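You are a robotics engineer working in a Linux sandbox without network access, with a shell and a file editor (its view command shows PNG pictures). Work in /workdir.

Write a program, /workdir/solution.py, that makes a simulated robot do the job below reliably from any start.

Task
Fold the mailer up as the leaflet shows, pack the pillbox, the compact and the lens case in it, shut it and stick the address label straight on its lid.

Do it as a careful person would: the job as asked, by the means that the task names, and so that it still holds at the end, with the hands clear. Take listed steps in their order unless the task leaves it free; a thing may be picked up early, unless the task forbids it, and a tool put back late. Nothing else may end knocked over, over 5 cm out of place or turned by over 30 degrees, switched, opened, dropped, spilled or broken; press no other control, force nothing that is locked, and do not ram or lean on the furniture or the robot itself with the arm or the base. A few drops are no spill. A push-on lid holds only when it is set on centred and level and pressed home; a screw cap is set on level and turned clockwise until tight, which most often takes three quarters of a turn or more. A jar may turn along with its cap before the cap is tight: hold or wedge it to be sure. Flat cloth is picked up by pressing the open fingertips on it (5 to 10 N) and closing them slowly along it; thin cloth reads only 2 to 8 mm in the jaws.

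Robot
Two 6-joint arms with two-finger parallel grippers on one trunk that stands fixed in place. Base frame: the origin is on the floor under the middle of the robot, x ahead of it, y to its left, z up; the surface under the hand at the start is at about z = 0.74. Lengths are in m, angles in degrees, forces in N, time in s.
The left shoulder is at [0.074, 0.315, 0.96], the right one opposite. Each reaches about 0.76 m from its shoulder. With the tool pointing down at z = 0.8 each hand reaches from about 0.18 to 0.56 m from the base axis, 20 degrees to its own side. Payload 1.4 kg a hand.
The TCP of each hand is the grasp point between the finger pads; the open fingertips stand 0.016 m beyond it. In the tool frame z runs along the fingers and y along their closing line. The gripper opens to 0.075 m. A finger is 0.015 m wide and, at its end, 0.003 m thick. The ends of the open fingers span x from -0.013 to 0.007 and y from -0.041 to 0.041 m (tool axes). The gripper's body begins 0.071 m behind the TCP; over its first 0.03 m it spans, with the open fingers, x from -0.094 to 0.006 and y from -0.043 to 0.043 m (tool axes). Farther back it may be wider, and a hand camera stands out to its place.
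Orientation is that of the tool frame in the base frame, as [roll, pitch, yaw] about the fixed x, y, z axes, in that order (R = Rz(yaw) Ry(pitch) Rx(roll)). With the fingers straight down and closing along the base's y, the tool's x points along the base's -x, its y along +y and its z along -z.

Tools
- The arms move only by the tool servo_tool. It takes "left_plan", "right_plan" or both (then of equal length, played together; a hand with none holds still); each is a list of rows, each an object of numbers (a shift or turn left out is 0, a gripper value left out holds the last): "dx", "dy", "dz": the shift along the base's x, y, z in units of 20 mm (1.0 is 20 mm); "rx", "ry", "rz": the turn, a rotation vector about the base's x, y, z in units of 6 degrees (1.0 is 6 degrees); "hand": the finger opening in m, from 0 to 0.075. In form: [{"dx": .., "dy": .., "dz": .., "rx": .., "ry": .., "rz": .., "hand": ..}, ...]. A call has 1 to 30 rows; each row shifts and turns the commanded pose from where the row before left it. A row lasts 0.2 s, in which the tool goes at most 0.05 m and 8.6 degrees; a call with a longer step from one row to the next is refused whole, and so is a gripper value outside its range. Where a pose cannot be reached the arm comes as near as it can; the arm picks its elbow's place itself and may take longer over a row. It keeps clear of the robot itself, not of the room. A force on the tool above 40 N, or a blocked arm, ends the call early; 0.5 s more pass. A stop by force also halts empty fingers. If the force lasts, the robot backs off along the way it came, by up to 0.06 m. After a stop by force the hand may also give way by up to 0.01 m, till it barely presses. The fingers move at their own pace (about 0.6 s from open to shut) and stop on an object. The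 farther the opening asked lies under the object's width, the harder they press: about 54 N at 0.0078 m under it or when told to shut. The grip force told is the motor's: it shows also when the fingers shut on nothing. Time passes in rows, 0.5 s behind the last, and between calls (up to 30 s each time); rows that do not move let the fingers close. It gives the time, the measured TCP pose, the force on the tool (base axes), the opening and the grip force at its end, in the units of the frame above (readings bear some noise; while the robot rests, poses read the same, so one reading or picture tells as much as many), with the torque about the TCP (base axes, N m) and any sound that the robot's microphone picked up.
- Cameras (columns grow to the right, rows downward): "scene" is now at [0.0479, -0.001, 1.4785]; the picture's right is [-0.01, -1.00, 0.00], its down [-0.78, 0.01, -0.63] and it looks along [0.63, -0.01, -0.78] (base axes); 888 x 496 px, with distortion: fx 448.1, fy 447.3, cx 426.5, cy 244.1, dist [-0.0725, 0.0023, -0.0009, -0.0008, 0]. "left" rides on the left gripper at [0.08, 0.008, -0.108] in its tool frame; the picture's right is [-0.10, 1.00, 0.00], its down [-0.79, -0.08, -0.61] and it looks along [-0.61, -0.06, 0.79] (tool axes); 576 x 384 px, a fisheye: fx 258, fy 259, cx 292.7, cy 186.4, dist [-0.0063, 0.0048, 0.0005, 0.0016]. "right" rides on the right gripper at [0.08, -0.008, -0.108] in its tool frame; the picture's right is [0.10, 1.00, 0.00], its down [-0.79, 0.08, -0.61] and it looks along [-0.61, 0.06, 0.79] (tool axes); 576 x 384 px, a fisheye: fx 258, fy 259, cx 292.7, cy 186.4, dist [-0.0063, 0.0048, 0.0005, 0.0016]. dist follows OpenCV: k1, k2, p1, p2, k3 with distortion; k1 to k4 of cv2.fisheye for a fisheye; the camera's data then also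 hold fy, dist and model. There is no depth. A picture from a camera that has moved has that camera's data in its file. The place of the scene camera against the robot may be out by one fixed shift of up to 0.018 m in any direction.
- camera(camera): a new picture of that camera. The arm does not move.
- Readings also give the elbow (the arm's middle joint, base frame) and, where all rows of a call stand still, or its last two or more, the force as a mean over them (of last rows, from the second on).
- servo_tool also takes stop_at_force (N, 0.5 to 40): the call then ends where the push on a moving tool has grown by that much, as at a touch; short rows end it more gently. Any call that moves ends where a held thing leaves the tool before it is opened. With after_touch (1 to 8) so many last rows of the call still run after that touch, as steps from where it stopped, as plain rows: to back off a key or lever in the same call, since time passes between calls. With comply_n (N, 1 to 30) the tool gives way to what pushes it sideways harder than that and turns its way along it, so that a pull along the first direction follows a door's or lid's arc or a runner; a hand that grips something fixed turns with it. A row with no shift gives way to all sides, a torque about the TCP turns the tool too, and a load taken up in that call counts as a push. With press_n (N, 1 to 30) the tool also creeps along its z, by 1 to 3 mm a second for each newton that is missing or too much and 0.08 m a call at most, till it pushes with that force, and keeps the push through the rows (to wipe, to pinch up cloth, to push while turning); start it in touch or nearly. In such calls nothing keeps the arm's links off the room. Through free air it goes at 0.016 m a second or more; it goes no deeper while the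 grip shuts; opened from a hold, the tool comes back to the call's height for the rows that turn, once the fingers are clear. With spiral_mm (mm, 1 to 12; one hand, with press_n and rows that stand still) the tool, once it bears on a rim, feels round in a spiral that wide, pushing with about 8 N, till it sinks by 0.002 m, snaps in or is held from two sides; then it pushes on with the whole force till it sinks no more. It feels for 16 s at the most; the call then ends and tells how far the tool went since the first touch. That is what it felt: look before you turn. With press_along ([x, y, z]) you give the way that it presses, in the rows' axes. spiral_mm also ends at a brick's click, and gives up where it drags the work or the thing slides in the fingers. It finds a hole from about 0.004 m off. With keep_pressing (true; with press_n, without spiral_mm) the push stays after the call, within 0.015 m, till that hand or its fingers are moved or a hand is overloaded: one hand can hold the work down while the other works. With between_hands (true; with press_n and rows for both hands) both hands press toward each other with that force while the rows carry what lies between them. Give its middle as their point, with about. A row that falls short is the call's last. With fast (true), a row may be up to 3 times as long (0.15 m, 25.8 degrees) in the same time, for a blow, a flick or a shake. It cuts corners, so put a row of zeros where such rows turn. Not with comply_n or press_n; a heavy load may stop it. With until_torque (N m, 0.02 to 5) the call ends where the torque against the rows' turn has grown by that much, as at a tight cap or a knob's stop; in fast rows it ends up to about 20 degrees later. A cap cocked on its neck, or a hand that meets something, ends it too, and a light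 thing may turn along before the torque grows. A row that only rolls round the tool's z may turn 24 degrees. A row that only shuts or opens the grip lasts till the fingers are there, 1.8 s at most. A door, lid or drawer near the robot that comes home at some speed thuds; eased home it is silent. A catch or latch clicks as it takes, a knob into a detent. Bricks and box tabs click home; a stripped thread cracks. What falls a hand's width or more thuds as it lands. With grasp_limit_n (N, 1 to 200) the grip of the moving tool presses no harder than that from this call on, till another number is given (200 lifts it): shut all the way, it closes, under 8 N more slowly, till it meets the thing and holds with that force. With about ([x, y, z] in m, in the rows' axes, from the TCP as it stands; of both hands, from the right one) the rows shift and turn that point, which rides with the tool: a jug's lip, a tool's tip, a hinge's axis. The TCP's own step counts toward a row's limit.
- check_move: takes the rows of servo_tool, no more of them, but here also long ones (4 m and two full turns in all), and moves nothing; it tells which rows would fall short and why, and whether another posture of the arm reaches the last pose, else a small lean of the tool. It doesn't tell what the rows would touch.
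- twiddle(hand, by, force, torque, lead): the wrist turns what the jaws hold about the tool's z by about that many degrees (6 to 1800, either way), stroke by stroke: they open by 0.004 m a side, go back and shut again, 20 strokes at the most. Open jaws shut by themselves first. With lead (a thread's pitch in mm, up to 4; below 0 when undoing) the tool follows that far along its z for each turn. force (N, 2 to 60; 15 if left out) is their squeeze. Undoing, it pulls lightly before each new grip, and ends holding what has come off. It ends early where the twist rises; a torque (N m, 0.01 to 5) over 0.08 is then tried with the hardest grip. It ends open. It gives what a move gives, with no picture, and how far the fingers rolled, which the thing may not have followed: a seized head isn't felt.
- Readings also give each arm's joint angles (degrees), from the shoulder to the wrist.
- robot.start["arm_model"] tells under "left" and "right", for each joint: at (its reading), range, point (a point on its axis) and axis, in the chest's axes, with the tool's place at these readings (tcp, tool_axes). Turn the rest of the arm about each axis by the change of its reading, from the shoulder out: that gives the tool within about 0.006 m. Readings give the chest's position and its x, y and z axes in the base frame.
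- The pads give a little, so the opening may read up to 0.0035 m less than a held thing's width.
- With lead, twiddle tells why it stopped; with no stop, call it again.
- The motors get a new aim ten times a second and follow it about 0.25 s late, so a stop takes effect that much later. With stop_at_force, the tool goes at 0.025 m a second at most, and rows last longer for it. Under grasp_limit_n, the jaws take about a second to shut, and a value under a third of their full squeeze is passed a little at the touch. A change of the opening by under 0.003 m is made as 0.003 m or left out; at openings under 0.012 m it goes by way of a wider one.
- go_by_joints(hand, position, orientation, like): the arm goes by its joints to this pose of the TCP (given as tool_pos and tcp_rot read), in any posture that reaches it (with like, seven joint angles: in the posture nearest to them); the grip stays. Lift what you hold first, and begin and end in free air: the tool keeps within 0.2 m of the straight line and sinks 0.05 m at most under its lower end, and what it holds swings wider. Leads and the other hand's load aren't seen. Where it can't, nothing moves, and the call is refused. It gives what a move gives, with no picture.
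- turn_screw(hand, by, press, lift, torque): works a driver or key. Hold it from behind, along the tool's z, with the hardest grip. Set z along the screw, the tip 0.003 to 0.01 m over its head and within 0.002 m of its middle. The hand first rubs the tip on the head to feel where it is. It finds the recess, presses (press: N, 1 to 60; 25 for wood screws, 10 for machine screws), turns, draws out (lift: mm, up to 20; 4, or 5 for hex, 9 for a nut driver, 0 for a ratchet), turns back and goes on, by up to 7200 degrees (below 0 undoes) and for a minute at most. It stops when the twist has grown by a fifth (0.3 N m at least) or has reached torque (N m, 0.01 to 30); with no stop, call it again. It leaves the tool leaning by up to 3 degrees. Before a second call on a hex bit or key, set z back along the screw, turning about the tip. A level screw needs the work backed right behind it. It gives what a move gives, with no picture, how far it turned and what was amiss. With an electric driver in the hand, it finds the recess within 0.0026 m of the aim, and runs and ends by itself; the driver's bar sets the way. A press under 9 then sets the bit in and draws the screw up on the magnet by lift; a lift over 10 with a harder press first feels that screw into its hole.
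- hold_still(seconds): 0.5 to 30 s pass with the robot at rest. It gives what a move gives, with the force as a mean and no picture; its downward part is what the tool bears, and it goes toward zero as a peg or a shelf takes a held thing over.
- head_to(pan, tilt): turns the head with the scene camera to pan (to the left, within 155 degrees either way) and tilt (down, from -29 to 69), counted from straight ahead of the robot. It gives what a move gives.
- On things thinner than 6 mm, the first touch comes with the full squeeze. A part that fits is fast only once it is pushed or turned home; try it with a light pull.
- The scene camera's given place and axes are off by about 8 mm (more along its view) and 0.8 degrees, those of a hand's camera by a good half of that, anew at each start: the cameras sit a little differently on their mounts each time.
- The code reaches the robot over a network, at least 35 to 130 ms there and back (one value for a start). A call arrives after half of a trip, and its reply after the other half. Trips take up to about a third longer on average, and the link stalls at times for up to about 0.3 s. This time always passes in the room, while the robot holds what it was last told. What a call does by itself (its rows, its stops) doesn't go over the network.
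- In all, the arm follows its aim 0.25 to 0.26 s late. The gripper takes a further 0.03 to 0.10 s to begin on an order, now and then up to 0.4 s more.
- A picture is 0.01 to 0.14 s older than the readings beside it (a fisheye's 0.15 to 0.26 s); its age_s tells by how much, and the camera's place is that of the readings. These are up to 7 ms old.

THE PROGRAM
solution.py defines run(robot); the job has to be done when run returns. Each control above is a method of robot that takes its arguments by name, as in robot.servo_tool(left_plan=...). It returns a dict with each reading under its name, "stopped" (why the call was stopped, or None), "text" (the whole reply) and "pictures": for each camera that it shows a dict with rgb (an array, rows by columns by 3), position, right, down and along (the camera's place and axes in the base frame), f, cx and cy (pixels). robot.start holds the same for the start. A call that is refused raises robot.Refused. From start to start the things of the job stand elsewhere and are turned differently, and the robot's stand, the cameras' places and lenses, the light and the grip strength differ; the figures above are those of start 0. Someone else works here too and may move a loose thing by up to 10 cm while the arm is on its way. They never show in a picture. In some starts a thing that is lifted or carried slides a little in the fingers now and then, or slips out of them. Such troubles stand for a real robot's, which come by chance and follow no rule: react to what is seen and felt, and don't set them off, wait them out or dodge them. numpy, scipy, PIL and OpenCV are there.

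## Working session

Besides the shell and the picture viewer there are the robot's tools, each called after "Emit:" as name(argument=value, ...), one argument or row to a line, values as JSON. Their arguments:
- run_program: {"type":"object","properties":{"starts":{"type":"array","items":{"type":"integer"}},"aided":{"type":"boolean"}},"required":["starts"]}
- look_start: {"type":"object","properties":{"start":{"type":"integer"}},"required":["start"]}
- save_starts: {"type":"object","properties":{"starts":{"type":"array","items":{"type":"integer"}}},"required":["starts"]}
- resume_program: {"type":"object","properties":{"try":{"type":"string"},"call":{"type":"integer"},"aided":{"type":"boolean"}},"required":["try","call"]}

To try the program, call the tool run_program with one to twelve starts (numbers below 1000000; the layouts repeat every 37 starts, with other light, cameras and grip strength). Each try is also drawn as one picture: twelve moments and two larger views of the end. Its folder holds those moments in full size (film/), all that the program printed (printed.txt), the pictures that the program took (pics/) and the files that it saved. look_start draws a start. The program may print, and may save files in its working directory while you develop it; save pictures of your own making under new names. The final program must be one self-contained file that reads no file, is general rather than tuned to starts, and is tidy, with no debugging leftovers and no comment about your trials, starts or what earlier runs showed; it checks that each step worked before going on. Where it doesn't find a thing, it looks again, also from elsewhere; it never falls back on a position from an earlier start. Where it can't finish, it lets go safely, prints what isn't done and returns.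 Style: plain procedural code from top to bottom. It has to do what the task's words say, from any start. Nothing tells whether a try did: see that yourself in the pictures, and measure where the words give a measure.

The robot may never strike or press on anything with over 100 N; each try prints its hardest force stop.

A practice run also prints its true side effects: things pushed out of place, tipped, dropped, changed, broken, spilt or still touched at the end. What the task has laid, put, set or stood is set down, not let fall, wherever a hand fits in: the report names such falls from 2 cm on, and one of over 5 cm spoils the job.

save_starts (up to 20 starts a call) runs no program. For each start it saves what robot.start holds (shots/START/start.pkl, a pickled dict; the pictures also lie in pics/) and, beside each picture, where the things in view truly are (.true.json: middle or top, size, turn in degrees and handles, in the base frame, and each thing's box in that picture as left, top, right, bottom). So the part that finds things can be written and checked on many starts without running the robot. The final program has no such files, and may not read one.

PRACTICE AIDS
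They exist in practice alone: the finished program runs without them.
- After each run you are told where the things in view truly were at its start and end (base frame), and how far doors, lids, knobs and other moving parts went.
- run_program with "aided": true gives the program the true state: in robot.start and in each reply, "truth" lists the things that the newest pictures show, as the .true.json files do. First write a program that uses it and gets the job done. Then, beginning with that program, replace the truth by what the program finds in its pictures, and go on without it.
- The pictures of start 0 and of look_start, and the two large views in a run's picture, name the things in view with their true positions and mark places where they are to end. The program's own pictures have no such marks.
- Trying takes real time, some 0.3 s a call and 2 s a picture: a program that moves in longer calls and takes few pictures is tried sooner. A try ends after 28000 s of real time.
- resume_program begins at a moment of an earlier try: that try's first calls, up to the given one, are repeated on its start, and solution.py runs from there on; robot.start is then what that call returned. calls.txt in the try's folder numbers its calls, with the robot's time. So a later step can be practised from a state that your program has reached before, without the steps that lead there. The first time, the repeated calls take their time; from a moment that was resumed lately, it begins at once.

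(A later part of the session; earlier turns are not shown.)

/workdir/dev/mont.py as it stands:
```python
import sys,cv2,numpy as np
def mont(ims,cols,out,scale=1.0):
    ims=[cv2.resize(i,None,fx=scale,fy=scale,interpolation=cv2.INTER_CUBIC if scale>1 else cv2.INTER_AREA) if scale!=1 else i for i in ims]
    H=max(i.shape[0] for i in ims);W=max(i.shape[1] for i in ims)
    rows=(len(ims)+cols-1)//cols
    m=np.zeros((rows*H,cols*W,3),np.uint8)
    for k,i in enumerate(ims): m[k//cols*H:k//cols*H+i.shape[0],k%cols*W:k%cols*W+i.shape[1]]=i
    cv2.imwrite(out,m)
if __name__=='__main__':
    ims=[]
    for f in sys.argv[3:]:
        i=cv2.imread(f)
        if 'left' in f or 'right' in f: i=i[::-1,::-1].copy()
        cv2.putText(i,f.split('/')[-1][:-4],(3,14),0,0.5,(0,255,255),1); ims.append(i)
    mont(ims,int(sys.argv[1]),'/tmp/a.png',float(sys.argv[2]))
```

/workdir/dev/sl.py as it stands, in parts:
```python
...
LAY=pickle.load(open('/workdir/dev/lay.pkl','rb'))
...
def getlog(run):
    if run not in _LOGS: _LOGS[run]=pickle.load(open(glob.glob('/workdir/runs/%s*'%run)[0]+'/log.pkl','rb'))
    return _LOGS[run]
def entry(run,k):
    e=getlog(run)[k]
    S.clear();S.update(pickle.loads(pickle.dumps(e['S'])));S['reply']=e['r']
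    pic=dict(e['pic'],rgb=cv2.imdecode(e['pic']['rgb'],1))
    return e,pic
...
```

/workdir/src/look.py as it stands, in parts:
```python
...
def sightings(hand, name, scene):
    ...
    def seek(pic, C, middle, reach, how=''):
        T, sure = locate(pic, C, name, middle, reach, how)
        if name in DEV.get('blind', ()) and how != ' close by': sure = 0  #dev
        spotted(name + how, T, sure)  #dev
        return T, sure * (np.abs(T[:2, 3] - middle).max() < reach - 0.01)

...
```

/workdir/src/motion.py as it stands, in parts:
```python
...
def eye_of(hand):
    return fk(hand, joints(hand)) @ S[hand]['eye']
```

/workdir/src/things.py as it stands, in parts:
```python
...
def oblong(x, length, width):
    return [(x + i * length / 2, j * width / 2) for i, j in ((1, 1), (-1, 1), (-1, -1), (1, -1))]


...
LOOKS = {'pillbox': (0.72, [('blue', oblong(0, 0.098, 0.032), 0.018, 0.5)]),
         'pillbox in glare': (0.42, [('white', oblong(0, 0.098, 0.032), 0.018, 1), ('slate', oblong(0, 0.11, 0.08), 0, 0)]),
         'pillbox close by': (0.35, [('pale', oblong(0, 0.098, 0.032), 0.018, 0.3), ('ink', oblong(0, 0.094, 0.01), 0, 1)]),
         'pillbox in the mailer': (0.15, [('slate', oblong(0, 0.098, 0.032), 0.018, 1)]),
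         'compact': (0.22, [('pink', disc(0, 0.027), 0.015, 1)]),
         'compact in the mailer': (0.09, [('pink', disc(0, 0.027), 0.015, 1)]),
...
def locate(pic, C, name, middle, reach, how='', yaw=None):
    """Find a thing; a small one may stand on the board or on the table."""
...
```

Emit:
run_program(
  starts=[1210,1214,1301,1303,1200,1201,1202,1203],
  aided=true,
)

```text
start 1210: the program ran to its end; ended at 146 s after 93 calls; force stops 0; side effects: none; picture: runs/133_start1210/film.png
truly, at the start (base frame, m): mailer middle [0.43, 0.071, 0.741], turned -126.0 degrees; pillbox middle [0.371, 0.472, 0.759], turned 72.0 degrees; mailer inside top [0.433, 0.068, 0.743], turned -126.0 degrees; compact middle [0.447, 0.447, 0.758], turned 72.0 degrees; lens case middle [0.523, 0.423, 0.758], turned 72.0 degrees; address label middle [0.488, -0.301, 0.815], turned -100.0 degrees; lost property board middle [0.452, 0.446, 0.745], turned 72.0 degrees; mailer right front ear middle [0.295, 0.032, 0.741], turned to -0.0 degrees (shut 90.0, open 0.0); mailer right inner wall middle [0.319, -0.083, 0.741], turned to 0.0 degrees (shut 90.0, open 0.0); mailer right wall top middle [0.339, -0.055, 0.741], turned to 0.0 degrees (shut 90.0, open 0.0); mailer right outer wall middle [0.36, -0.027, 0.741], turned to -0.0 degrees (shut 90.0, open 0.0); mailer right back ear middle [0.436, -0.069, 0.741], turned to 0.0 degrees (shut 90.0, open 0.0); mailer left front ear middle [0.424, 0.21, 0.741], turned to -0.0 degrees (shut 90.0, open 0.0); mailer front wall middle [0.359, 0.122, 0.741], turned to 0.0 degrees (shut 90.0, open 0.0); mailer back wall middle [0.501, 0.019, 0.741], turned to -0.0 degrees (shut 90.0, open 0.0); mailer left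 inner wall middle [0.54, 0.224, 0.741], turned to 0.0 degrees (shut 90.0, open 0.0)
truly, at the end (base frame, m): mailer middle [0.43, 0.071, 0.741], turned -126.0 degrees; pillbox middle [0.371, 0.472, 0.759], turned 72.0 degrees; mailer inside top [0.433, 0.068, 0.743], turned -126.0 degrees; compact middle [0.447, 0.447, 0.758], turned 72.0 degrees; lens case middle [0.523, 0.423, 0.758], turned 72.0 degrees; address label middle [0.488, -0.301, 0.815], turned -100.0 degrees; lost property board middle [0.452, 0.446, 0.745], turned 72.0 degrees; label feeder middle [0.525, -0.307, 0.777], turned -100.0 degrees; mailer left front ear middle [0.424, 0.21, 0.741], turned to -0.0 degrees (shut 90.0, open 0.0); mailer front wall middle [0.359, 0.122, 0.741], turned to 0.0 degrees (shut 90.0, open 0.0); mailer left inner wall middle [0.54, 0.224, 0.741], turned to 0.0 degrees (shut 90.0, open 0.0); mailer left wall top middle [0.52, 0.196, 0.741], turned to 0.0 degrees (shut 90.0, open 0.0); mailer left outer wall middle [0.5, 0.168, 0.741], turned to -0.0 degrees (shut 90.0, open 0.0); mailer right inner wall middle [0.319, -0.083, 0.741], turned to 0.0 degrees (shut 90.0, open 0.0)
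truly, parts that move: mailer right front ear turns from 90 (shut) to 0 (open) degrees: -0 at the start, -0 to -0 on the way, -0 at the end; mailer right inner wall turns from 90 (shut) to 0 (open) degrees: 0 at the start, 0 to 0 on the way, 0 at the end; mailer right wall top turns from 90 (shut) to 0 (open) degrees: 0 at the start, 0 to 0 on the way, 0 at the end; mailer right outer wall turns from 90 (shut) to 0 (open) degrees: -0 at the start, -0 to -0 on the way, -0 at the end; mailer right back ear turns from 90 (shut) to 0 (open) degrees: 0 at the start, 0 to 0 on the way, 0 at the end; mailer left front ear turns from 90 (shut) to 0 (open) degrees: -0 at the start, -0 to -0 on the way, -0 at the end; mailer front wall turns from 90 (shut) to 0 (open) degrees: 0 at the start, 0 to 0 on the way, 0 at the end; mailer back wall turns from 90 (shut) to 0 (open) degrees: -0 at the start, -0 to -0 on the way, -0 at the end

start 1214: the program ran to its end; ended at 142 s after 94 calls; force stops 0; side effects: none; picture: runs/133_start1214/film.png
truly, at the start (base frame, m): mailer middle [0.437, 0.011, 0.741], turned -103.0 degrees; pillbox middle [0.65, 0.249, 0.759], turned -167.0 degrees; mailer inside top [0.441, 0.01, 0.743], turned -103.0 degrees; compact middle [0.632, 0.327, 0.758], turned -167.0 degrees; lens case middle [0.613, 0.405, 0.758], turned -167.0 degrees; address label middle [0.429, -0.353, 0.815], turned -90.0 degrees; mailer right front ear middle [0.328, -0.077, 0.741], turned to -0.0 degrees (shut 90.0, open 0.0); mailer right outer wall middle [0.411, -0.106, 0.741], turned to -0.0 degrees (shut 90.0, open 0.0); mailer right wall top middle [0.403, -0.14, 0.741], turned to 0.0 degrees (shut 90.0, open 0.0); mailer right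 inner wall middle [0.396, -0.173, 0.741], turned to 0.0 degrees (shut 90.0, open 0.0); mailer front wall middle [0.352, 0.03, 0.741], turned to 0.0 degrees (shut 90.0, open 0.0); mailer right back ear middle [0.498, -0.115, 0.741], turned to 0.0 degrees (shut 90.0, open 0.0); mailer back wall middle [0.523, -0.008, 0.741], turned to -0.0 degrees (shut 90.0, open 0.0); mailer left front ear middle [0.377, 0.137, 0.741], turned to -0.0 degrees (shut 90.0, open 0.0); mailer left outer wall middle [0.463, 0.128, 0.741], turned to -0.0 degrees (shut 90.0, open 0.0); mailer right lid wing middle [0.586, -0.125, 0.741], turned to 0.0 degrees (shut 90.0, open 0.0)
truly, at the end (base frame, m): mailer middle [0.437, 0.011, 0.741], turned -103.0 degrees; pillbox middle [0.65, 0.249, 0.759], turned -167.0 degrees; mailer inside top [0.441, 0.01, 0.743], turned -103.0 degrees; compact middle [0.632, 0.327, 0.758], turned -167.0 degrees; lens case middle [0.613, 0.405, 0.758], turned -167.0 degrees; address label middle [0.429, -0.353, 0.815], turned -90.0 degrees; label feeder middle [0.467, -0.353, 0.777], turned -90.0 degrees; mailer right inner wall middle [0.396, -0.173, 0.741], turned to 0.0 degrees (shut 90.0, open 0.0); mailer left inner wall middle [0.479, 0.196, 0.741], turned to 0.0 degrees (shut 90.0, open 0.0); mailer left front ear middle [0.377, 0.137, 0.741], turned to -0.0 degrees (shut 90.0, open 0.0); mailer left wall top middle [0.471, 0.162, 0.741], turned to 0.0 degrees (shut 90.0, open 0.0); mailer right wall top middle [0.403, -0.14, 0.741], turned to 0.0 degrees (shut 90.0, open 0.0); mailer left outer wall middle [0.463, 0.128, 0.741], turned to -0.0 degrees (shut 90.0, open 0.0); mailer right outer wall middle [0.411, -0.106, 0.741], turned to -0.0 degrees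 (shut 90.0, open 0.0); lost property board middle [0.631, 0.332, 0.745], turned -167.0 degrees; mailer right front ear middle [0.328, -0.077, 0.741], turned to -0.0 degrees (shut 90.0, open 0.0)
truly, parts that move: mailer right front ear turns from 90 (shut) to 0 (open) degrees: -0 at the start, -0 to -0 on the way, -0 at the end; mailer right outer wall turns from 90 (shut) to 0 (open) degrees: -0 at the start, -0 to -0 on the way, -0 at the end; mailer right wall top turns from 90 (shut) to 0 (open) degrees: 0 at the start, 0 to 0 on the way, 0 at the end; mailer right inner wall turns from 90 (shut) to 0 (open) degrees: 0 at the start, 0 to 0 on the way, 0 at the end; mailer front wall turns from 90 (shut) to 0 (open) degrees: 0 at the start, 0 to 0 on the way, 0 at the end; mailer right back ear turns from 90 (shut) to 0 (open) degrees: 0 at the start, 0 to 0 on the way, 0 at the end; mailer back wall turns from 90 (shut) to 0 (open) degrees: -0 at the start, -0 to -0 on the way, -0 at the end; mailer left front ear turns from 90 (shut) to 0 (open) degrees: -0 at the start, -0 to -0 on the way, -0 at the end

start 1301: the program ran to its end; ended at 143 s after 94 calls; force stops 0; side effects: none; picture: runs/133_start1301/film.png
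truly, at the start (base frame, m): mailer middle [0.439, 0.063, 0.741], turned -96.0 degrees; pillbox middle [0.456, 0.541, 0.759], turned -14.0 degrees; mailer inside top [0.443, 0.063, 0.743], turned -96.0 degrees; compact middle [0.438, 0.464, 0.758], turned -14.0 degrees; lens case middle [0.419, 0.386, 0.758], turned -14.0 degrees; address label middle [0.539, -0.284, 0.815], turned -123.0 degrees; label feeder middle [0.571, -0.305, 0.777], turned -123.0 degrees; lost property board middle [0.436, 0.459, 0.745], turned -14.0 degrees; mailer right inner wall middle [0.419, -0.125, 0.741], turned to 0.0 degrees (shut 90.0, open 0.0); mailer right wall top middle [0.423, -0.091, 0.741], turned to 0.0 degrees (shut 90.0, open 0.0); mailer right front ear middle [0.341, -0.037, 0.741], turned to -0.0 degrees (shut 90.0, open 0.0); mailer right outer wall middle [0.426, -0.056, 0.741], turned to -0.0 degrees (shut 90.0, open 0.0); mailer right back ear middle [0.514, -0.056, 0.741], turned to 0.0 degrees (shut 90.0, open 0.0)
truly, at the end (base frame, m): mailer middle [0.439, 0.063, 0.741], turned -96.0 degrees; pillbox middle [0.456, 0.541, 0.759], turned -14.0 degrees; mailer inside top [0.443, 0.063, 0.743], turned -96.0 degrees; compact middle [0.438, 0.464, 0.758], turned -14.0 degrees; lens case middle [0.419, 0.386, 0.758], turned -14.0 degrees; address label middle [0.539, -0.284, 0.815], turned -123.0 degrees; lost property board middle [0.436, 0.459, 0.745], turned -14.0 degrees; mailer left inner wall middle [0.459, 0.251, 0.741], turned to 0.0 degrees (shut 90.0, open 0.0); mailer left front ear middle [0.365, 0.182, 0.741], turned to -0.0 degrees (shut 90.0, open 0.0); mailer left wall top middle [0.456, 0.217, 0.741], turned to 0.0 degrees (shut 90.0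, open 0.0); label feeder middle [0.571, -0.305, 0.777], turned -123.0 degrees; mailer left outer wall middle [0.452, 0.182, 0.741], turned to -0.0 degrees (shut 90.0, open 0.0); mailer right inner wall middle [0.419, -0.125, 0.741], turned to 0.0 degrees (shut 90.0, open 0.0); mailer right wall top middle [0.423, -0.091, 0.741], turned to 0.0 degrees (shut 90.0, open 0.0)
truly, parts that move: mailer right inner wall turns from 90 (shut) to 0 (open) degrees: 0 at the start, 0 to 0 on the way, 0 at the end; mailer right wall top turns from 90 (shut) to 0 (open) degrees: 0 at the start, 0 to 0 on the way, 0 at the end; mailer right front ear turns from 90 (shut) to 0 (open) degrees: -0 at the start, -0 to -0 on the way, -0 at the end; mailer right outer wall turns from 90 (shut) to 0 (open) degrees: -0 at the start, -0 to -0 on the way, -0 at the end; mailer right back ear turns from 90 (shut) to 0 (open) degrees: 0 at the start, 0 to 0 on the way, 0 at the end; mailer left inner wall turns from 90 (shut) to 0 (open) degrees: 0 at the start, 0 to 0 on the way, 0 at the end; mailer left front ear turns from 90 (shut) to 0 (open) degrees: -0 at the start, -0 to -0 on the way, -0 at the end; mailer left wall top turns from 90 (shut) to 0 (open) degrees: 0 at the start, 0 to 0 on the way, 0 at the end

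start 1303: the program ran to its end; ended at 137 s after 94 calls; force stops 0; side effects: none; picture: runs/133_start1303/film.png
truly, at the start (base frame, m): mailer middle [0.451, 0.025, 0.741], turned -104.0 degrees; pillbox middle [0.613, 0.478, 0.759], turned 16.0 degrees; mailer inside top [0.455, 0.024, 0.743], turned -104.0 degrees; compact middle [0.635, 0.401, 0.758], turned 16.0 degrees; lens case middle [0.657, 0.324, 0.758], turned 16.0 degrees; address label middle [0.535, -0.304, 0.815], turned -102.0 degrees; mailer right inner wall middle [0.404, -0.159, 0.741], turned to 0.0 degrees (shut 90.0, open 0.0); label feeder middle [0.572, -0.312, 0.777], turned -102.0 degrees; mailer right wall top middle [0.413, -0.125, 0.741], turned to 0.0 degrees (shut 90.0, open 0.0); mailer right outer wall middle [0.421, -0.092, 0.741], turned to -0.0 degrees (shut 90.0, open 0.0); mailer right front ear middle [0.34, -0.061, 0.741], turned to -0.0 degrees (shut 90.0, open 0.0); mailer right back ear middle [0.508, -0.103, 0.741], turned to 0.0 degrees (shut 90.0, open 0.0)
truly, at the end (base frame, m): mailer middle [0.451, 0.025, 0.741], turned -104.0 degrees; pillbox middle [0.613, 0.478, 0.759], turned 16.0 degrees; mailer inside top [0.455, 0.024, 0.743], turned -104.0 degrees; compact middle [0.635, 0.401, 0.758], turned 16.0 degrees; lens case middle [0.657, 0.324, 0.758], turned 16.0 degrees; address label middle [0.535, -0.304, 0.815], turned -102.0 degrees; label feeder middle [0.572, -0.312, 0.777], turned -102.0 degrees; mailer right inner wall middle [0.404, -0.159, 0.741], turned to 0.0 degrees (shut 90.0, open 0.0); mailer left front ear middle [0.394, 0.153, 0.741], turned to -0.0 degrees (shut 90.0, open 0.0); mailer left inner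 wall middle [0.497, 0.208, 0.741], turned to 0.0 degrees (shut 90.0, open 0.0); mailer right wall top middle [0.413, -0.125, 0.741], turned to 0.0 degrees (shut 90.0, open 0.0); mailer left wall top middle [0.489, 0.175, 0.741], turned to 0.0 degrees (shut 90.0, open 0.0); mailer left outer wall middle [0.48, 0.141, 0.741], turned to -0.0 degrees (shut 90.0, open 0.0); mailer right outer wall middle [0.421, -0.092, 0.741], turned to -0.0 degrees (shut 90.0, open 0.0)
truly, parts that move: mailer right inner wall turns from 90 (shut) to 0 (open) degrees: 0 at the start, 0 to 0 on the way, 0 at the end; mailer right wall top turns from 90 (shut) to 0 (open) degrees: 0 at the start, 0 to 0 on the way, 0 at the end; mailer right outer wall turns from 90 (shut) to 0 (open) degrees: -0 at the start, -0 to -0 on the way, -0 at the end; mailer right front ear turns from 90 (shut) to 0 (open) degrees: -0 at the start, -0 to -0 on the way, -0 at the end; mailer right back ear turns from 90 (shut) to 0 (open) degrees: 0 at the start, 0 to 0 on the way, 0 at the end; mailer left front ear turns from 90 (shut) to 0 (open) degrees: -0 at the start, -0 to -0 on the way, -0 at the end; mailer left inner wall turns from 90 (shut) to 0 (open) degrees: 0 at the start, 0 to 0 on the way, 0 at the end; mailer left wall top turns from 90 (shut) to 0 (open) degrees: 0 at the start, 0 to 0 on the way, 0 at the end

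start 1200: the program ran to its end; ended at 139 s after 92 calls; force stops 0; side effects: none; picture: runs/133_start1200/film.png
truly, at the start (base frame, m): mailer middle [0.443, -0.115, 0.741], turned -58.0 degrees; pillbox middle [0.378, 0.349, 0.759], turned 60.0 degrees; mailer inside top [0.446, -0.113, 0.743], turned -58.0 degrees; compact middle [0.447, 0.309, 0.758], turned 60.0 degrees; lens case middle [0.516, 0.269, 0.758], turned 60.0 degrees; address label middle [0.384, -0.437, 0.815], turned -117.0 degrees; mailer left front ear middle [0.311, -0.068, 0.741], turned to -0.0 degrees (shut 90.0, open 0.0); mailer front wall middle [0.368, -0.161, 0.741], turned to 0.0 degrees (shut 90.0, open 0.0); mailer left outer wall middle [0.379, -0.013, 0.741], turned to -0.0 degrees (shut 90.0, open 0.0); mailer left wall top middle [0.36, 0.016, 0.741], turned to 0.0 degrees (shut 90.0, open 0.0); mailer left inner wall middle [0.342, 0.045, 0.741], turned to 0.0 degrees (shut 90.0, open 0.0); mailer right front ear middle [0.428, -0.254, 0.741], turned to -0.0 degrees (shut 90.0, open 0.0); mailer left back ear middle [0.457, 0.025, 0.741], turned to 0.0 degrees (shut 90.0, open 0.0); lost property board middle [0.451, 0.306, 0.745], turned 60.0 degrees; mailer back wall middle [0.517, -0.068, 0.741], turned to -0.0 degrees (shut 90.0, open 0.0); mailer right outer wall middle [0.506, -0.216, 0.741], turned to -0.0 degrees (shut 90.0, open 0.0)
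truly, at the end (base frame, m): mailer middle [0.443, -0.115, 0.741], turned -58.0 degrees; pillbox middle [0.378, 0.349, 0.759], turned 60.0 degrees; mailer inside top [0.446, -0.113, 0.743], turned -58.0 degrees; compact middle [0.447, 0.309, 0.758], turned 60.0 degrees; lens case middle [0.516, 0.269, 0.758], turned 60.0 degrees; address label middle [0.384, -0.437, 0.815], turned -117.0 degrees; label feeder middle [0.418, -0.454, 0.777], turned -117.0 degrees; lost property board middle [0.451, 0.306, 0.745], turned 60.0 degrees; mailer right front ear middle [0.428, -0.254, 0.741], turned to -0.0 degrees (shut 90.0, open 0.0); mailer front wall middle [0.368, -0.161, 0.741], turned to 0.0 degrees (shut 90.0, open 0.0); mailer right wall top middle [0.525, -0.246, 0.741], turned to 0.0 degrees (shut 90.0, open 0.0); mailer right inner wall middle [0.543, -0.275, 0.741], turned to 0.0 degrees (shut 90.0, open 0.0); mailer right outer wall middle [0.506, -0.216, 0.741], turned to -0.0 degrees (shut 90.0, open 0.0)
truly, parts that move: mailer left front ear turns from 90 (shut) to 0 (open) degrees: -0 at the start, -0 to -0 on the way, -0 at the end; mailer front wall turns from 90 (shut) to 0 (open) degrees: 0 at the start, 0 to 0 on the way, 0 at the end; mailer left outer wall turns from 90 (shut) to 0 (open) degrees: -0 at the start, -0 to -0 on the way, -0 at the end; mailer left wall top turns from 90 (shut) to 0 (open) degrees: 0 at the start, 0 to 0 on the way, 0 at the end; mailer left inner wall turns from 90 (shut) to 0 (open) degrees: 0 at the start, 0 to 0 on the way, 0 at the end; mailer right front ear turns from 90 (shut) to 0 (open) degrees: -0 at the start, -0 to -0 on the way, -0 at the end; mailer left back ear turns from 90 (shut) to 0 (open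) degrees: 0 at the start, 0 to 0 on the way, 0 at the end; mailer back wall turns from 90 (shut) to 0 (open) degrees: -0 at the start, -0 to -0 on the way, -0 at the end

start 1201: the program ran to its end; ended at 140 s after 93 calls; force stops 0; side effects: none; picture: runs/133_start1201/film.png
truly, at the start (base frame, m): mailer middle [0.438, 0.067, 0.741], turned -94.0 degrees; pillbox middle [0.68, 0.264, 0.759], turned -148.0 degrees; mailer inside top [0.442, 0.066, 0.743], turned -94.0 degrees; compact middle [0.638, 0.332, 0.758], turned -148.0 degrees; lens case middle [0.596, 0.4, 0.758], turned -148.0 degrees; address label middle [0.494, -0.39, 0.815], turned -67.0 degrees; mailer right front ear middle [0.343, -0.036, 0.741], turned to -0.0 degrees (shut 90.0, open 0.0); mailer front wall middle [0.351, 0.074, 0.741], turned to 0.0 degrees (shut 90.0, open 0.0); mailer right outer wall middle [0.429, -0.053, 0.741], turned to -0.0 degrees (shut 90.0, open 0.0); mailer right wall top middle [0.426, -0.088, 0.741], turned to 0.0 degrees (shut 90.0, open 0.0); mailer right inner wall middle [0.423, -0.122, 0.741], turned to 0.0 degrees (shut 90.0, open 0.0); mailer left front ear middle [0.36, 0.183, 0.741], turned to -0.0 degrees (shut 90.0, open 0.0); mailer right back ear middle [0.516, -0.05, 0.741], turned to 0.0 degrees (shut 90.0, open 0.0); mailer back wall middle [0.526, 0.06, 0.741], turned to -0.0 degrees (shut 90.0, open 0.0); mailer left outer wall middle [0.448, 0.186, 0.741], turned to -0.0 degrees (shut 90.0, open 0.0); mailer left wall top middle [0.45, 0.221, 0.741], turned to 0.0 degrees (shut 90.0, open 0.0)
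truly, at the end (base frame, m): mailer middle [0.438, 0.067, 0.741], turned -94.0 degrees; pillbox middle [0.68, 0.264, 0.759], turned -148.0 degrees; mailer inside top [0.442, 0.066, 0.743], turned -94.0 degrees; compact middle [0.638, 0.332, 0.758], turned -148.0 degrees; lens case middle [0.596, 0.4, 0.758], turned -148.0 degrees; address label middle [0.494, -0.39, 0.815], turned -67.0 degrees; label feeder middle [0.529, -0.375, 0.777], turned -67.0 degrees; mailer left inner wall middle [0.453, 0.255, 0.741], turned to 0.0 degrees (shut 90.0, open 0.0); mailer left front ear middle [0.36, 0.183, 0.741], turned to -0.0 degrees (shut 90.0, open 0.0); mailer left wall top middle [0.45, 0.221, 0.741], turned to 0.0 degrees (shut 90.0, open 0.0); mailer left outer wall middle [0.448, 0.186, 0.741], turned to -0.0 degrees (shut 90.0, open 0.0); mailer right inner wall middle [0.423, -0.122, 0.741], turned to 0.0 degrees (shut 90.0, open 0.0); mailer left back ear middle [0.533, 0.17, 0.741], turned to 0.0 degrees (shut 90.0, open 0.0); mailer front wall middle [0.351, 0.074, 0.741], turned to 0.0 degrees (shut 90.0, open 0.0)
truly, parts that move: mailer right front ear turns from 90 (shut) to 0 (open) degrees: -0 at the start, -0 to -0 on the way, -0 at the end; mailer front wall turns from 90 (shut) to 0 (open) degrees: 0 at the start, 0 to 0 on the way, 0 at the end; mailer right outer wall turns from 90 (shut) to 0 (open) degrees: -0 at the start, -0 to -0 on the way, -0 at the end; mailer right wall top turns from 90 (shut) to 0 (open) degrees: 0 at the start, 0 to 0 on the way, 0 at the end; mailer right inner wall turns from 90 (shut) to 0 (open) degrees: 0 at the start, 0 to 0 on the way, 0 at the end; mailer left front ear turns from 90 (shut) to 0 (open) degrees: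 -0 at the start, -0 to -0 on the way, -0 at the end; mailer right back ear turns from 90 (shut) to 0 (open) degrees: 0 at the start, 0 to 0 on the way, 0 at the end; mailer back wall turns from 90 (shut) to 0 (open) degrees: -0 at the start, -0 to -0 on the way, -0 at the end

start 1202: the program ran to its end; ended at 138 s after 92 calls; force stops 0; side effects: none; picture: runs/133_start1202/film.png
truly, at the start (base frame, m): mailer middle [0.42, 0.048, 0.741], turned -76.0 degrees; pillbox middle [0.559, 0.33, 0.759], turned -105.0 degrees; mailer inside top [0.424, 0.049, 0.743], turned -76.0 degrees; compact middle [0.482, 0.351, 0.758], turned -105.0 degrees; lens case middle [0.405, 0.372, 0.758], turned -105.0 degrees; address label middle [0.475, -0.373, 0.815], turned -87.0 degrees; mailer front wall middle [0.335, 0.026, 0.741], turned to 0.0 degrees (shut 90.0, open 0.0); mailer right front ear middle [0.362, -0.08, 0.741], turned to -0.0 degrees (shut 90.0, open 0.0); mailer left front ear middle [0.309, 0.133, 0.741], turned to -0.0 degrees (shut 90.0, open 0.0); mailer left inner wall middle [0.374, 0.231, 0.741], turned to 0.0 degrees (shut 90.0, open 0.0); mailer right outer wall middle [0.449, -0.069, 0.741], turned to -0.0 degrees (shut 90.0, open 0.0); mailer left wall top middle [0.382, 0.198, 0.741], turned to 0.0 degrees (shut 90.0, open 0.0); mailer right wall top middle [0.457, -0.103, 0.741], turned to 0.0 degrees (shut 90.0, open 0.0); mailer left outer wall middle [0.391, 0.164, 0.741], turned to -0.0 degrees (shut 90.0, open 0.0); mailer right inner wall middle [0.466, -0.136, 0.741], turned to 0.0 degrees (shut 90.0, open 0.0); mailer left back ear middle [0.477, 0.175, 0.741], turned to 0.0 degrees (shut 90.0, open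 0.0)
truly, at the end (base frame, m): mailer middle [0.42, 0.048, 0.741], turned -76.0 degrees; pillbox middle [0.559, 0.33, 0.759], turned -105.0 degrees; mailer inside top [0.424, 0.049, 0.743], turned -76.0 degrees; compact middle [0.482, 0.351, 0.758], turned -105.0 degrees; lens case middle [0.405, 0.372, 0.758], turned -105.0 degrees; address label middle [0.475, -0.373, 0.815], turned -87.0 degrees; label feeder middle [0.513, -0.371, 0.777], turned -87.0 degrees; lost property board middle [0.477, 0.353, 0.745], turned -105.0 degrees; mailer left inner wall middle [0.374, 0.231, 0.741], turned to 0.0 degrees (shut 90.0, open 0.0); mailer left wall top middle [0.382, 0.198, 0.741], turned to 0.0 degrees (shut 90.0, open 0.0); mailer left outer wall middle [0.391, 0.164, 0.741], turned to -0.0 degrees (shut 90.0, open 0.0); mailer left front ear middle [0.309, 0.133, 0.741], turned to -0.0 degrees (shut 90.0, open 0.0); mailer left back ear middle [0.477, 0.175, 0.741], turned to 0.0 degrees (shut 90.0, open 0.0); mailer right inner wall middle [0.466, -0.136, 0.741], turned to 0.0 degrees (shut 90.0, open 0.0); mailer right front ear middle [0.362, -0.08, 0.741], turned to -0.0 degrees (shut 90.0, open 0.0)
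truly, parts that move: mailer front wall turns from 90 (shut) to 0 (open) degrees: 0 at the start, 0 to 0 on the way, 0 at the end; mailer right front ear turns from 90 (shut) to 0 (open) degrees: -0 at the start, -0 to -0 on the way, -0 at the end; mailer left front ear turns from 90 (shut) to 0 (open) degrees: -0 at the start, -0 to -0 on the way, -0 at the end; mailer left inner wall turns from 90 (shut) to 0 (open) degrees: 0 at the start, 0 to 0 on the way, 0 at the end; mailer right outer wall turns from 90 (shut) to 0 (open) degrees: -0 at the start, -0 to -0 on the way, -0 at the end; mailer left wall top turns from 90 (shut) to 0 (open) degrees: 0 at the start, 0 to 0 on the way, 0 at the end; mailer right wall top turns from 90 (shut) to 0 (open) degrees: 0 at the start, 0 to 0 on the way, 0 at the end; mailer left outer wall turns from 90 (shut) to 0 (open) degrees: -0 at the start, -0 to -0 on the way, -0 at the end

start 1203: the program ran to its end; ended at 135 s after 91 calls; force stops 0; side effects: none; picture: runs/133_start1203/film.png
truly, at the start (base frame, m): mailer middle [0.393, -0.105, 0.741], turned -106.0 degrees; pillbox middle [0.594, 0.358, 0.759], turned -45.0 degrees; mailer inside top [0.397, -0.106, 0.743], turned -106.0 degrees; compact middle [0.538, 0.301, 0.758], turned -45.0 degrees; lens case middle [0.482, 0.244, 0.758], turned -45.0 degrees; address label middle [0.367, -0.476, 0.815], turned -68.0 degrees; mailer front wall middle [0.309, -0.081, 0.741], turned to 0.0 degrees (shut 90.0, open 0.0); mailer right front ear middle [0.279, -0.187, 0.741], turned to -0.0 degrees (shut 90.0, open 0.0); mailer right outer wall middle [0.36, -0.22, 0.741], turned to -0.0 degrees (shut 90.0, open 0.0); mailer right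 wall top middle [0.35, -0.254, 0.741], turned to 0.0 degrees (shut 90.0, open 0.0); mailer left front ear middle [0.34, 0.025, 0.741], turned to -0.0 degrees (shut 90.0, open 0.0); mailer right inner wall middle [0.34, -0.287, 0.741], turned to 0.0 degrees (shut 90.0, open 0.0); mailer back wall middle [0.478, -0.13, 0.741], turned to -0.0 degrees (shut 90.0, open 0.0); mailer right back ear middle [0.446, -0.235, 0.741], turned to 0.0 degrees (shut 90.0, open 0.0); mailer left outer wall middle [0.426, 0.01, 0.741], turned to -0.0 degrees (shut 90.0, open 0.0); mailer left wall top middle [0.436, 0.044, 0.741], turned to 0.0 degrees (shut 90.0, open 0.0)
truly, at the end (base frame, m): mailer middle [0.393, -0.105, 0.741], turned -106.0 degrees; pillbox middle [0.594, 0.358, 0.759], turned -45.0 degrees; mailer inside top [0.397, -0.106, 0.743], turned -106.0 degrees; compact middle [0.538, 0.301, 0.758], turned -45.0 degrees; lens case middle [0.482, 0.244, 0.758], turned -45.0 degrees; address label middle [0.367, -0.476, 0.815], turned -68.0 degrees; label feeder middle [0.402, -0.462, 0.777], turned -68.0 degrees; mailer right inner wall middle [0.34, -0.287, 0.741], turned to 0.0 degrees (shut 90.0, open 0.0); mailer right wall top middle [0.35, -0.254, 0.741], turned to 0.0 degrees (shut 90.0, open 0.0); mailer right outer wall middle [0.36, -0.22, 0.741], turned to -0.0 degrees (shut 90.0, open 0.0); mailer right front ear middle [0.279, -0.187, 0.741], turned to -0.0 degrees (shut 90.0, open 0.0); mailer right back ear middle [0.446, -0.235, 0.741], turned to 0.0 degrees (shut 90.0, open 0.0); lost property board middle [0.535, 0.297, 0.745], turned -45.0 degrees; mailer right lid wing middle [0.533, -0.25, 0.741], turned to 0.0 degrees (shut 90.0, open 0.0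); mailer front wall middle [0.309, -0.081, 0.741], turned to 0.0 degrees (shut 90.0, open 0.0); mailer back wall middle [0.478, -0.13, 0.741], turned to -0.0 degrees (shut 90.0, open 0.0)
truly, parts that move: mailer front wall turns from 90 (shut) to 0 (open) degrees: 0 at the start, 0 to 0 on the way, 0 at the end; mailer right front ear turns from 90 (shut) to 0 (open) degrees: -0 at the start, -0 to -0 on the way, -0 at the end; mailer right outer wall turns from 90 (shut) to 0 (open) degrees: -0 at the start, -0 to -0 on the way, -0 at the end; mailer right wall top turns from 90 (shut) to 0 (open) degrees: 0 at the start, 0 to 0 on the way, 0 at the end; mailer left front ear turns from 90 (shut) to 0 (open) degrees: -0 at the start, -0 to -0 on the way, -0 at the end; mailer right inner wall turns from 90 (shut) to 0 (open) degrees: 0 at the start, 0 to 0 on the way, 0 at the end; mailer back wall turns from 90 (shut) to 0 (open) degrees: -0 at the start, -0 to -0 on the way, -0 at the end; mailer right back ear turns from 90 (shut) to 0 (open) degrees: 0 at the start, 0 to 0 on the way, 0 at the end
```

```bash
cd /workdir && for d in runs/133_*; do echo $d; grep "close by" $d/log.txt | sed -E 's/^[0-9/]+ spot //; s/ close by//; s/\[[^]]*\] -?[0-9]+ err//' | paste - - - ; grep -h "TROUBLE\|SAID" $d/log.txt; done
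```

```text
runs/133_start1200
board 1.28  [ 27.8 -10.5] -76	board 2.10  [-23.2   7.5] 2	board 2.09  [-19.2   5.5] 2
label 0.92  [-1.2 -6.5] 9	label 2.00  [-3.2  1.5] 2	label 1.94  [-4.2 -0.5] 2
pillbox 1.17  [105.8 -55.5] 18	pillbox 1.85  [-20.2   2.5] 2	pillbox 2.19  [-18.2   0.5] 2
compact 1.22  [-16.2   5.5] -60	compact 1.93  [-23.2   6.5] -60	compact 3.49  [-19.2   2.5] -60
lens case 2.34  [-16.2   8.5] -2	lens case 3.08  [-20.2   7.5] -1	lens case 3.14  [-16.2   5.5] -1
runs/133_start1201
board 2.18 [635. 345. 750.] 32 	board 1.97 [624. 344. 750.] 24 	board 1.75 [617. 342. 750.] 30 
label 1.58  [ 0.9 -6.2] 2	label 1.39  [-12.1 -10.2] 2	label 1.00  [-9.1 -9.2] 4
pillbox 2.45  [-28.1  18.8] 0	pillbox 2.26  [-32.1  22.8] -0	pillbox 1.88  [-62.1  -1.2] 0
compact 3.28  [-6.1  3.8] -32	compact 3.26  [-11.1   4.8] -32	compact 3.23  [-20.1   0.8] -32
lens case 3.16  [-4.1  2.8] 1	lens case 3.11  [-7.1  2.8] 2	lens case 2.65  [-10.1   1.8] -8
runs/133_start1202
board 1.53  [ 49.9 -10.1] -3	board 2.09  [-12.1   4.9] -0	board 2.02  [-6.1  3.9] 3
label 1.77  [-3.1 -3.1] 0	label 1.71  [-5.1 -2.1] -2	label 1.60  [-8.1 -2.1] 2
pillbox 1.86  [-3.1  6.9] 2	pillbox 1.64  [-9.1  4.9] -0	pillbox 1.26  [-10.1 -10.1] -2
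compact 1.88  [-4.1  6.9] -75	compact 2.26  [-10.1   6.9] -75	compact 3.24  [-7.1  4.9] -75
lens case 0.75  [ 363.9 -230.1] 26	lens case 2.43  [-6.1  5.9] 1	lens case 2.93  [-5.1  2.9] 1
runs/133_start1203
board 2.11 [527. 301. 750.] -45 	board 1.97 [529. 292. 750.] -46 	board 1.95 [529. 298. 750.] -45 
label 0.31  [5.1 6.8] -30	label 2.24  [-5.9 -5.2] 0	label 1.09  [-8.9  4.8] -34
pillbox 2.21  [-2.9  5.8] -0	pillbox 2.10  [-5.9  4.8] -2	pillbox 2.05  [-24.9 -11.2] 0
compact 2.92  [-4.9  6.8] 45	compact 3.20  [-8.9  5.8] 45	compact 3.48  [-6.9  2.8] 45
lens case 2.10  [-1.9  7.8] -1	lens case 2.98  [-7.9  6.8] -2	lens case 3.05  [-2.9  2.8] -2
runs/133_start1210
board 1.30  [62.3 25.3] -88	board 2.15  [-2.7  1.3] 0	board 2.12  [-1.7  3.3] 0
label 1.92  [-3.7 -5.7] 0	label 1.66  [-9.7 -7.7] 0	label 1.84  [-8.7 -3.7] 0
pillbox 1.15  [134.3 -43.7] 22	pillbox 2.09  [-22.7   9.3] 0	pillbox 2.25  [-28.7  -3.7] 2
compact 3.10  [0.3 3.3] -72	compact 3.09  [-0.7  3.3] -72	compact 3.44  [-2.7  0.3] -72
lens case 3.20  [1.3 3.3] 0	lens case 3.11  [-0.7  2.3] -2	lens case 3.00  [0.3 0.3] -3
runs/133_start1214
board 2.11 [619. 349. 750.] 16 	board 1.92 [613. 348. 750.] 16 	board 1.70 [614. 349. 750.] 16 
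label 1.18  [-0.4 -4.2] -2	label 1.39  [-4.4 -7.2] 1	label 1.50  [-3.4 -3.2] 1
pillbox 2.01  [-21.4  26.8] 0	pillbox 2.37  [-40.4  31.8] 2	pillbox 1.70  [-35.4  21.8] 4
compact 2.93  [-13.4   5.8] -13	compact 3.05  [-26.4  10.8] -13	compact 3.01  [-21.4   1.8] -13
lens case 2.94  [-6.4  4.8] 3	lens case 2.75  [-20.4   6.8] 2	lens case 2.10  [-15.4   3.8] -3
runs/133_start1301
board 1.78  [-0.6  7.3] -2	board 2.45  [7.4 0.3] -2	board 2.43  [7.4 1.3] -2
label 1.38  [-10.6  -5.7] -1	label 1.29  [-18.6  -5.7] -0	label 1.38  [-17.6  -3.7] -1
pillbox 1.97  [2.4 6.3] 0	pillbox 1.94  [2.4 3.3] 0	pillbox 1.32  [ -51.6 -159.7] -3
compact 2.90  [1.4 4.3] 14	compact 2.75  [-0.6  2.3] 14	compact 3.09  [-1.6  2.3] 14
lens case 1.00  [2.4 4.3] -4	lens case 2.07  [-1.6  3.3] -2	lens case 3.26  [0.4 3.3] -2
runs/133_start1303
board 2.28 [650. 391. 750.] 16 	board 2.22 [651. 392. 750.] 16 	board 1.49 [617. 384. 750.] 18 
label 1.64  [-8.8 -7. ] -2	label 1.47  [-11.8  -7. ] -1	label 1.51  [-14.8  -5. ] -1
pillbox 2.19  [4.2 1. ] -2	pillbox 2.18  [6.2 1. ] -2	pillbox 1.90  [-9.8  1. ] 0
compact 3.20  [ 0.2 -0. ] -16	compact 3.13  [-1.8 -0. ] -16	compact 1.02  [-22.8 -15. ] -16
lens case 3.04  [ 0.2 -1. ] -5	lens case 2.93  [ 0.2 -0. ] -4	lens case 1.63  [-44.8  -7. ] -5
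```

```bash
cd /workdir && cat > /tmp/v.py <<'E'
exec(open('/workdir/dev/sl.py').read())
import re
O=oblong(0,0.098,0.032)
LOOKS['pillbox a']=(0.35,[('pale',O,0.018,1),('ink',oblong(0,0.094,0.01),0,0)])
LOOKS['pillbox b']=(0.35,[('pale',O,0.018,0.3),('white',O,0.018,1),('ink',oblong(0,0.094,0.01),0,0)])
LOOKS['pillbox c']=(0.35,[('pale',O,0.018,0.3),('white',O,0.018,1),('ink',oblong(0,0.094,0.01),0,1)])
ims=[]
for d in sorted(glob.glob('runs/133_*')):
    run=d[5:]; n=int(run[-4:])
    calls=[int(l.split('/')[0]) for l in open(d+'/log.txt') if 'pillbox close by' in l]
    L=getlog(run); ks=[k for k,e in enumerate(L) if e['cam']=='left' and e['call']<=calls[0]][-3:]
    t=LAY[n%37]['pillbox']
    for k,m in zip(ks,((0.58, 0.35), (0.47, 0.42), (0.39, 0.25))):
        e,pic=entry(run,k); C=eye_of('left'); out=[]
        p=np.array(t['centre'][:2])+e['shift'][:2]
        for how in ('',' in glare',' close by',' a',' b',' c'):
            T,s=locate(pic,C,'pillbox',m,0.22,how)
            out.append('%.2f %3.0f'%(s,np.linalg.norm(T[:2,3]-p)*1000))
        print(n,' | '.join(out))
        ims.append(pic['rgb'][:200,100:480])
from PIL import Image
Image.fromarray(np.vstack([np.hstack(ims[i:i+3]) for i in range(0,24,3)])).save('/tmp/a.png')
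E
python3 /tmp/v.py
```

```text
1200 0.71 155 | 0.98 106 | 1.17 119 | 0.90 111 | 1.08 134 | 0.75 142
1200 1.42  19 | 1.97  20 | 1.85  20 | 1.00 103 | 1.99  20 | 1.89  20
1200 1.18  17 | 1.57  18 | 2.19  18 | 1.15 139 | 1.96  17 | 1.85  18
1201 1.44  10 | 1.36   9 | 2.45  34 | 1.21  25 | 1.93   8 | 1.82   8
1201 1.22  17 | 1.32  19 | 2.26  39 | 1.34  78 | 1.74  20 | 1.49  12
1201 0.82  64 | 0.82  67 | 1.88  62 | 1.14  88 | 1.02  66 | 0.75 177
1202 1.35   7 | 1.52   7 | 1.86   8 | 1.14   7 | 1.84   8 | 1.74   8
1202 1.33  12 | 1.27   9 | 1.64  10 | 0.92  16 | 1.56  10 | 1.44  11
1202 1.17  15 | 1.13   9 | 1.26  14 | 1.08  71 | 1.32  14 | 1.16  15
1203 1.19   6 | 1.45   7 | 2.21   6 | 1.30  22 | 2.02   6 | 1.93   5
1203 1.18   8 | 1.37   8 | 2.10   8 | 1.33  28 | 1.95   8 | 1.84   6
1203 0.85   7 | 1.01   7 | 2.05  27 | 1.33  66 | 1.36   9 | 1.08   3
1210 0.73 123 | 0.91 141 | 1.15 141 | 0.84 160 | 0.98 146 | 0.67 148
1210 1.40   2 | 1.94   1 | 2.09  25 | 0.92 154 | 2.05   2 | 1.95   3
1210 1.31   2 | 1.69   3 | 2.25  29 | 0.90 116 | 1.97   1 | 1.88   2
1214 1.26  13 | 1.37  16 | 2.01  34 | 1.04  26 | 1.57  20 | 1.50  12
1214 1.16  31 | 1.41  37 | 2.37  51 | 1.09  44 | 1.61  37 | 1.43  30
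1214 1.16  23 | 1.30  23 | 1.70  42 | 1.18 139 | 1.34  33 | 1.06  26
1301 1.43   7 | 1.57   6 | 1.97   7 | 1.09  15 | 1.91   7 | 1.82   7
1301 1.42   4 | 1.57   3 | 1.94   4 | 0.87  19 | 1.91   4 | 1.84   4
1301 0.78 121 | 1.08 136 | 1.32 168 | 1.02 135 | 1.14 169 | 0.80 169
1303 1.22   4 | 1.56   2 | 2.19   4 | 1.37   6 | 2.04   5 | 1.93   5
1303 1.22   3 | 1.53   2 | 2.18   6 | 1.24   5 | 1.97   5 | 1.87   6
1303 1.22   2 | 1.42   3 | 1.90  10 | 1.25 134 | 1.95   3 | 1.83   3
```

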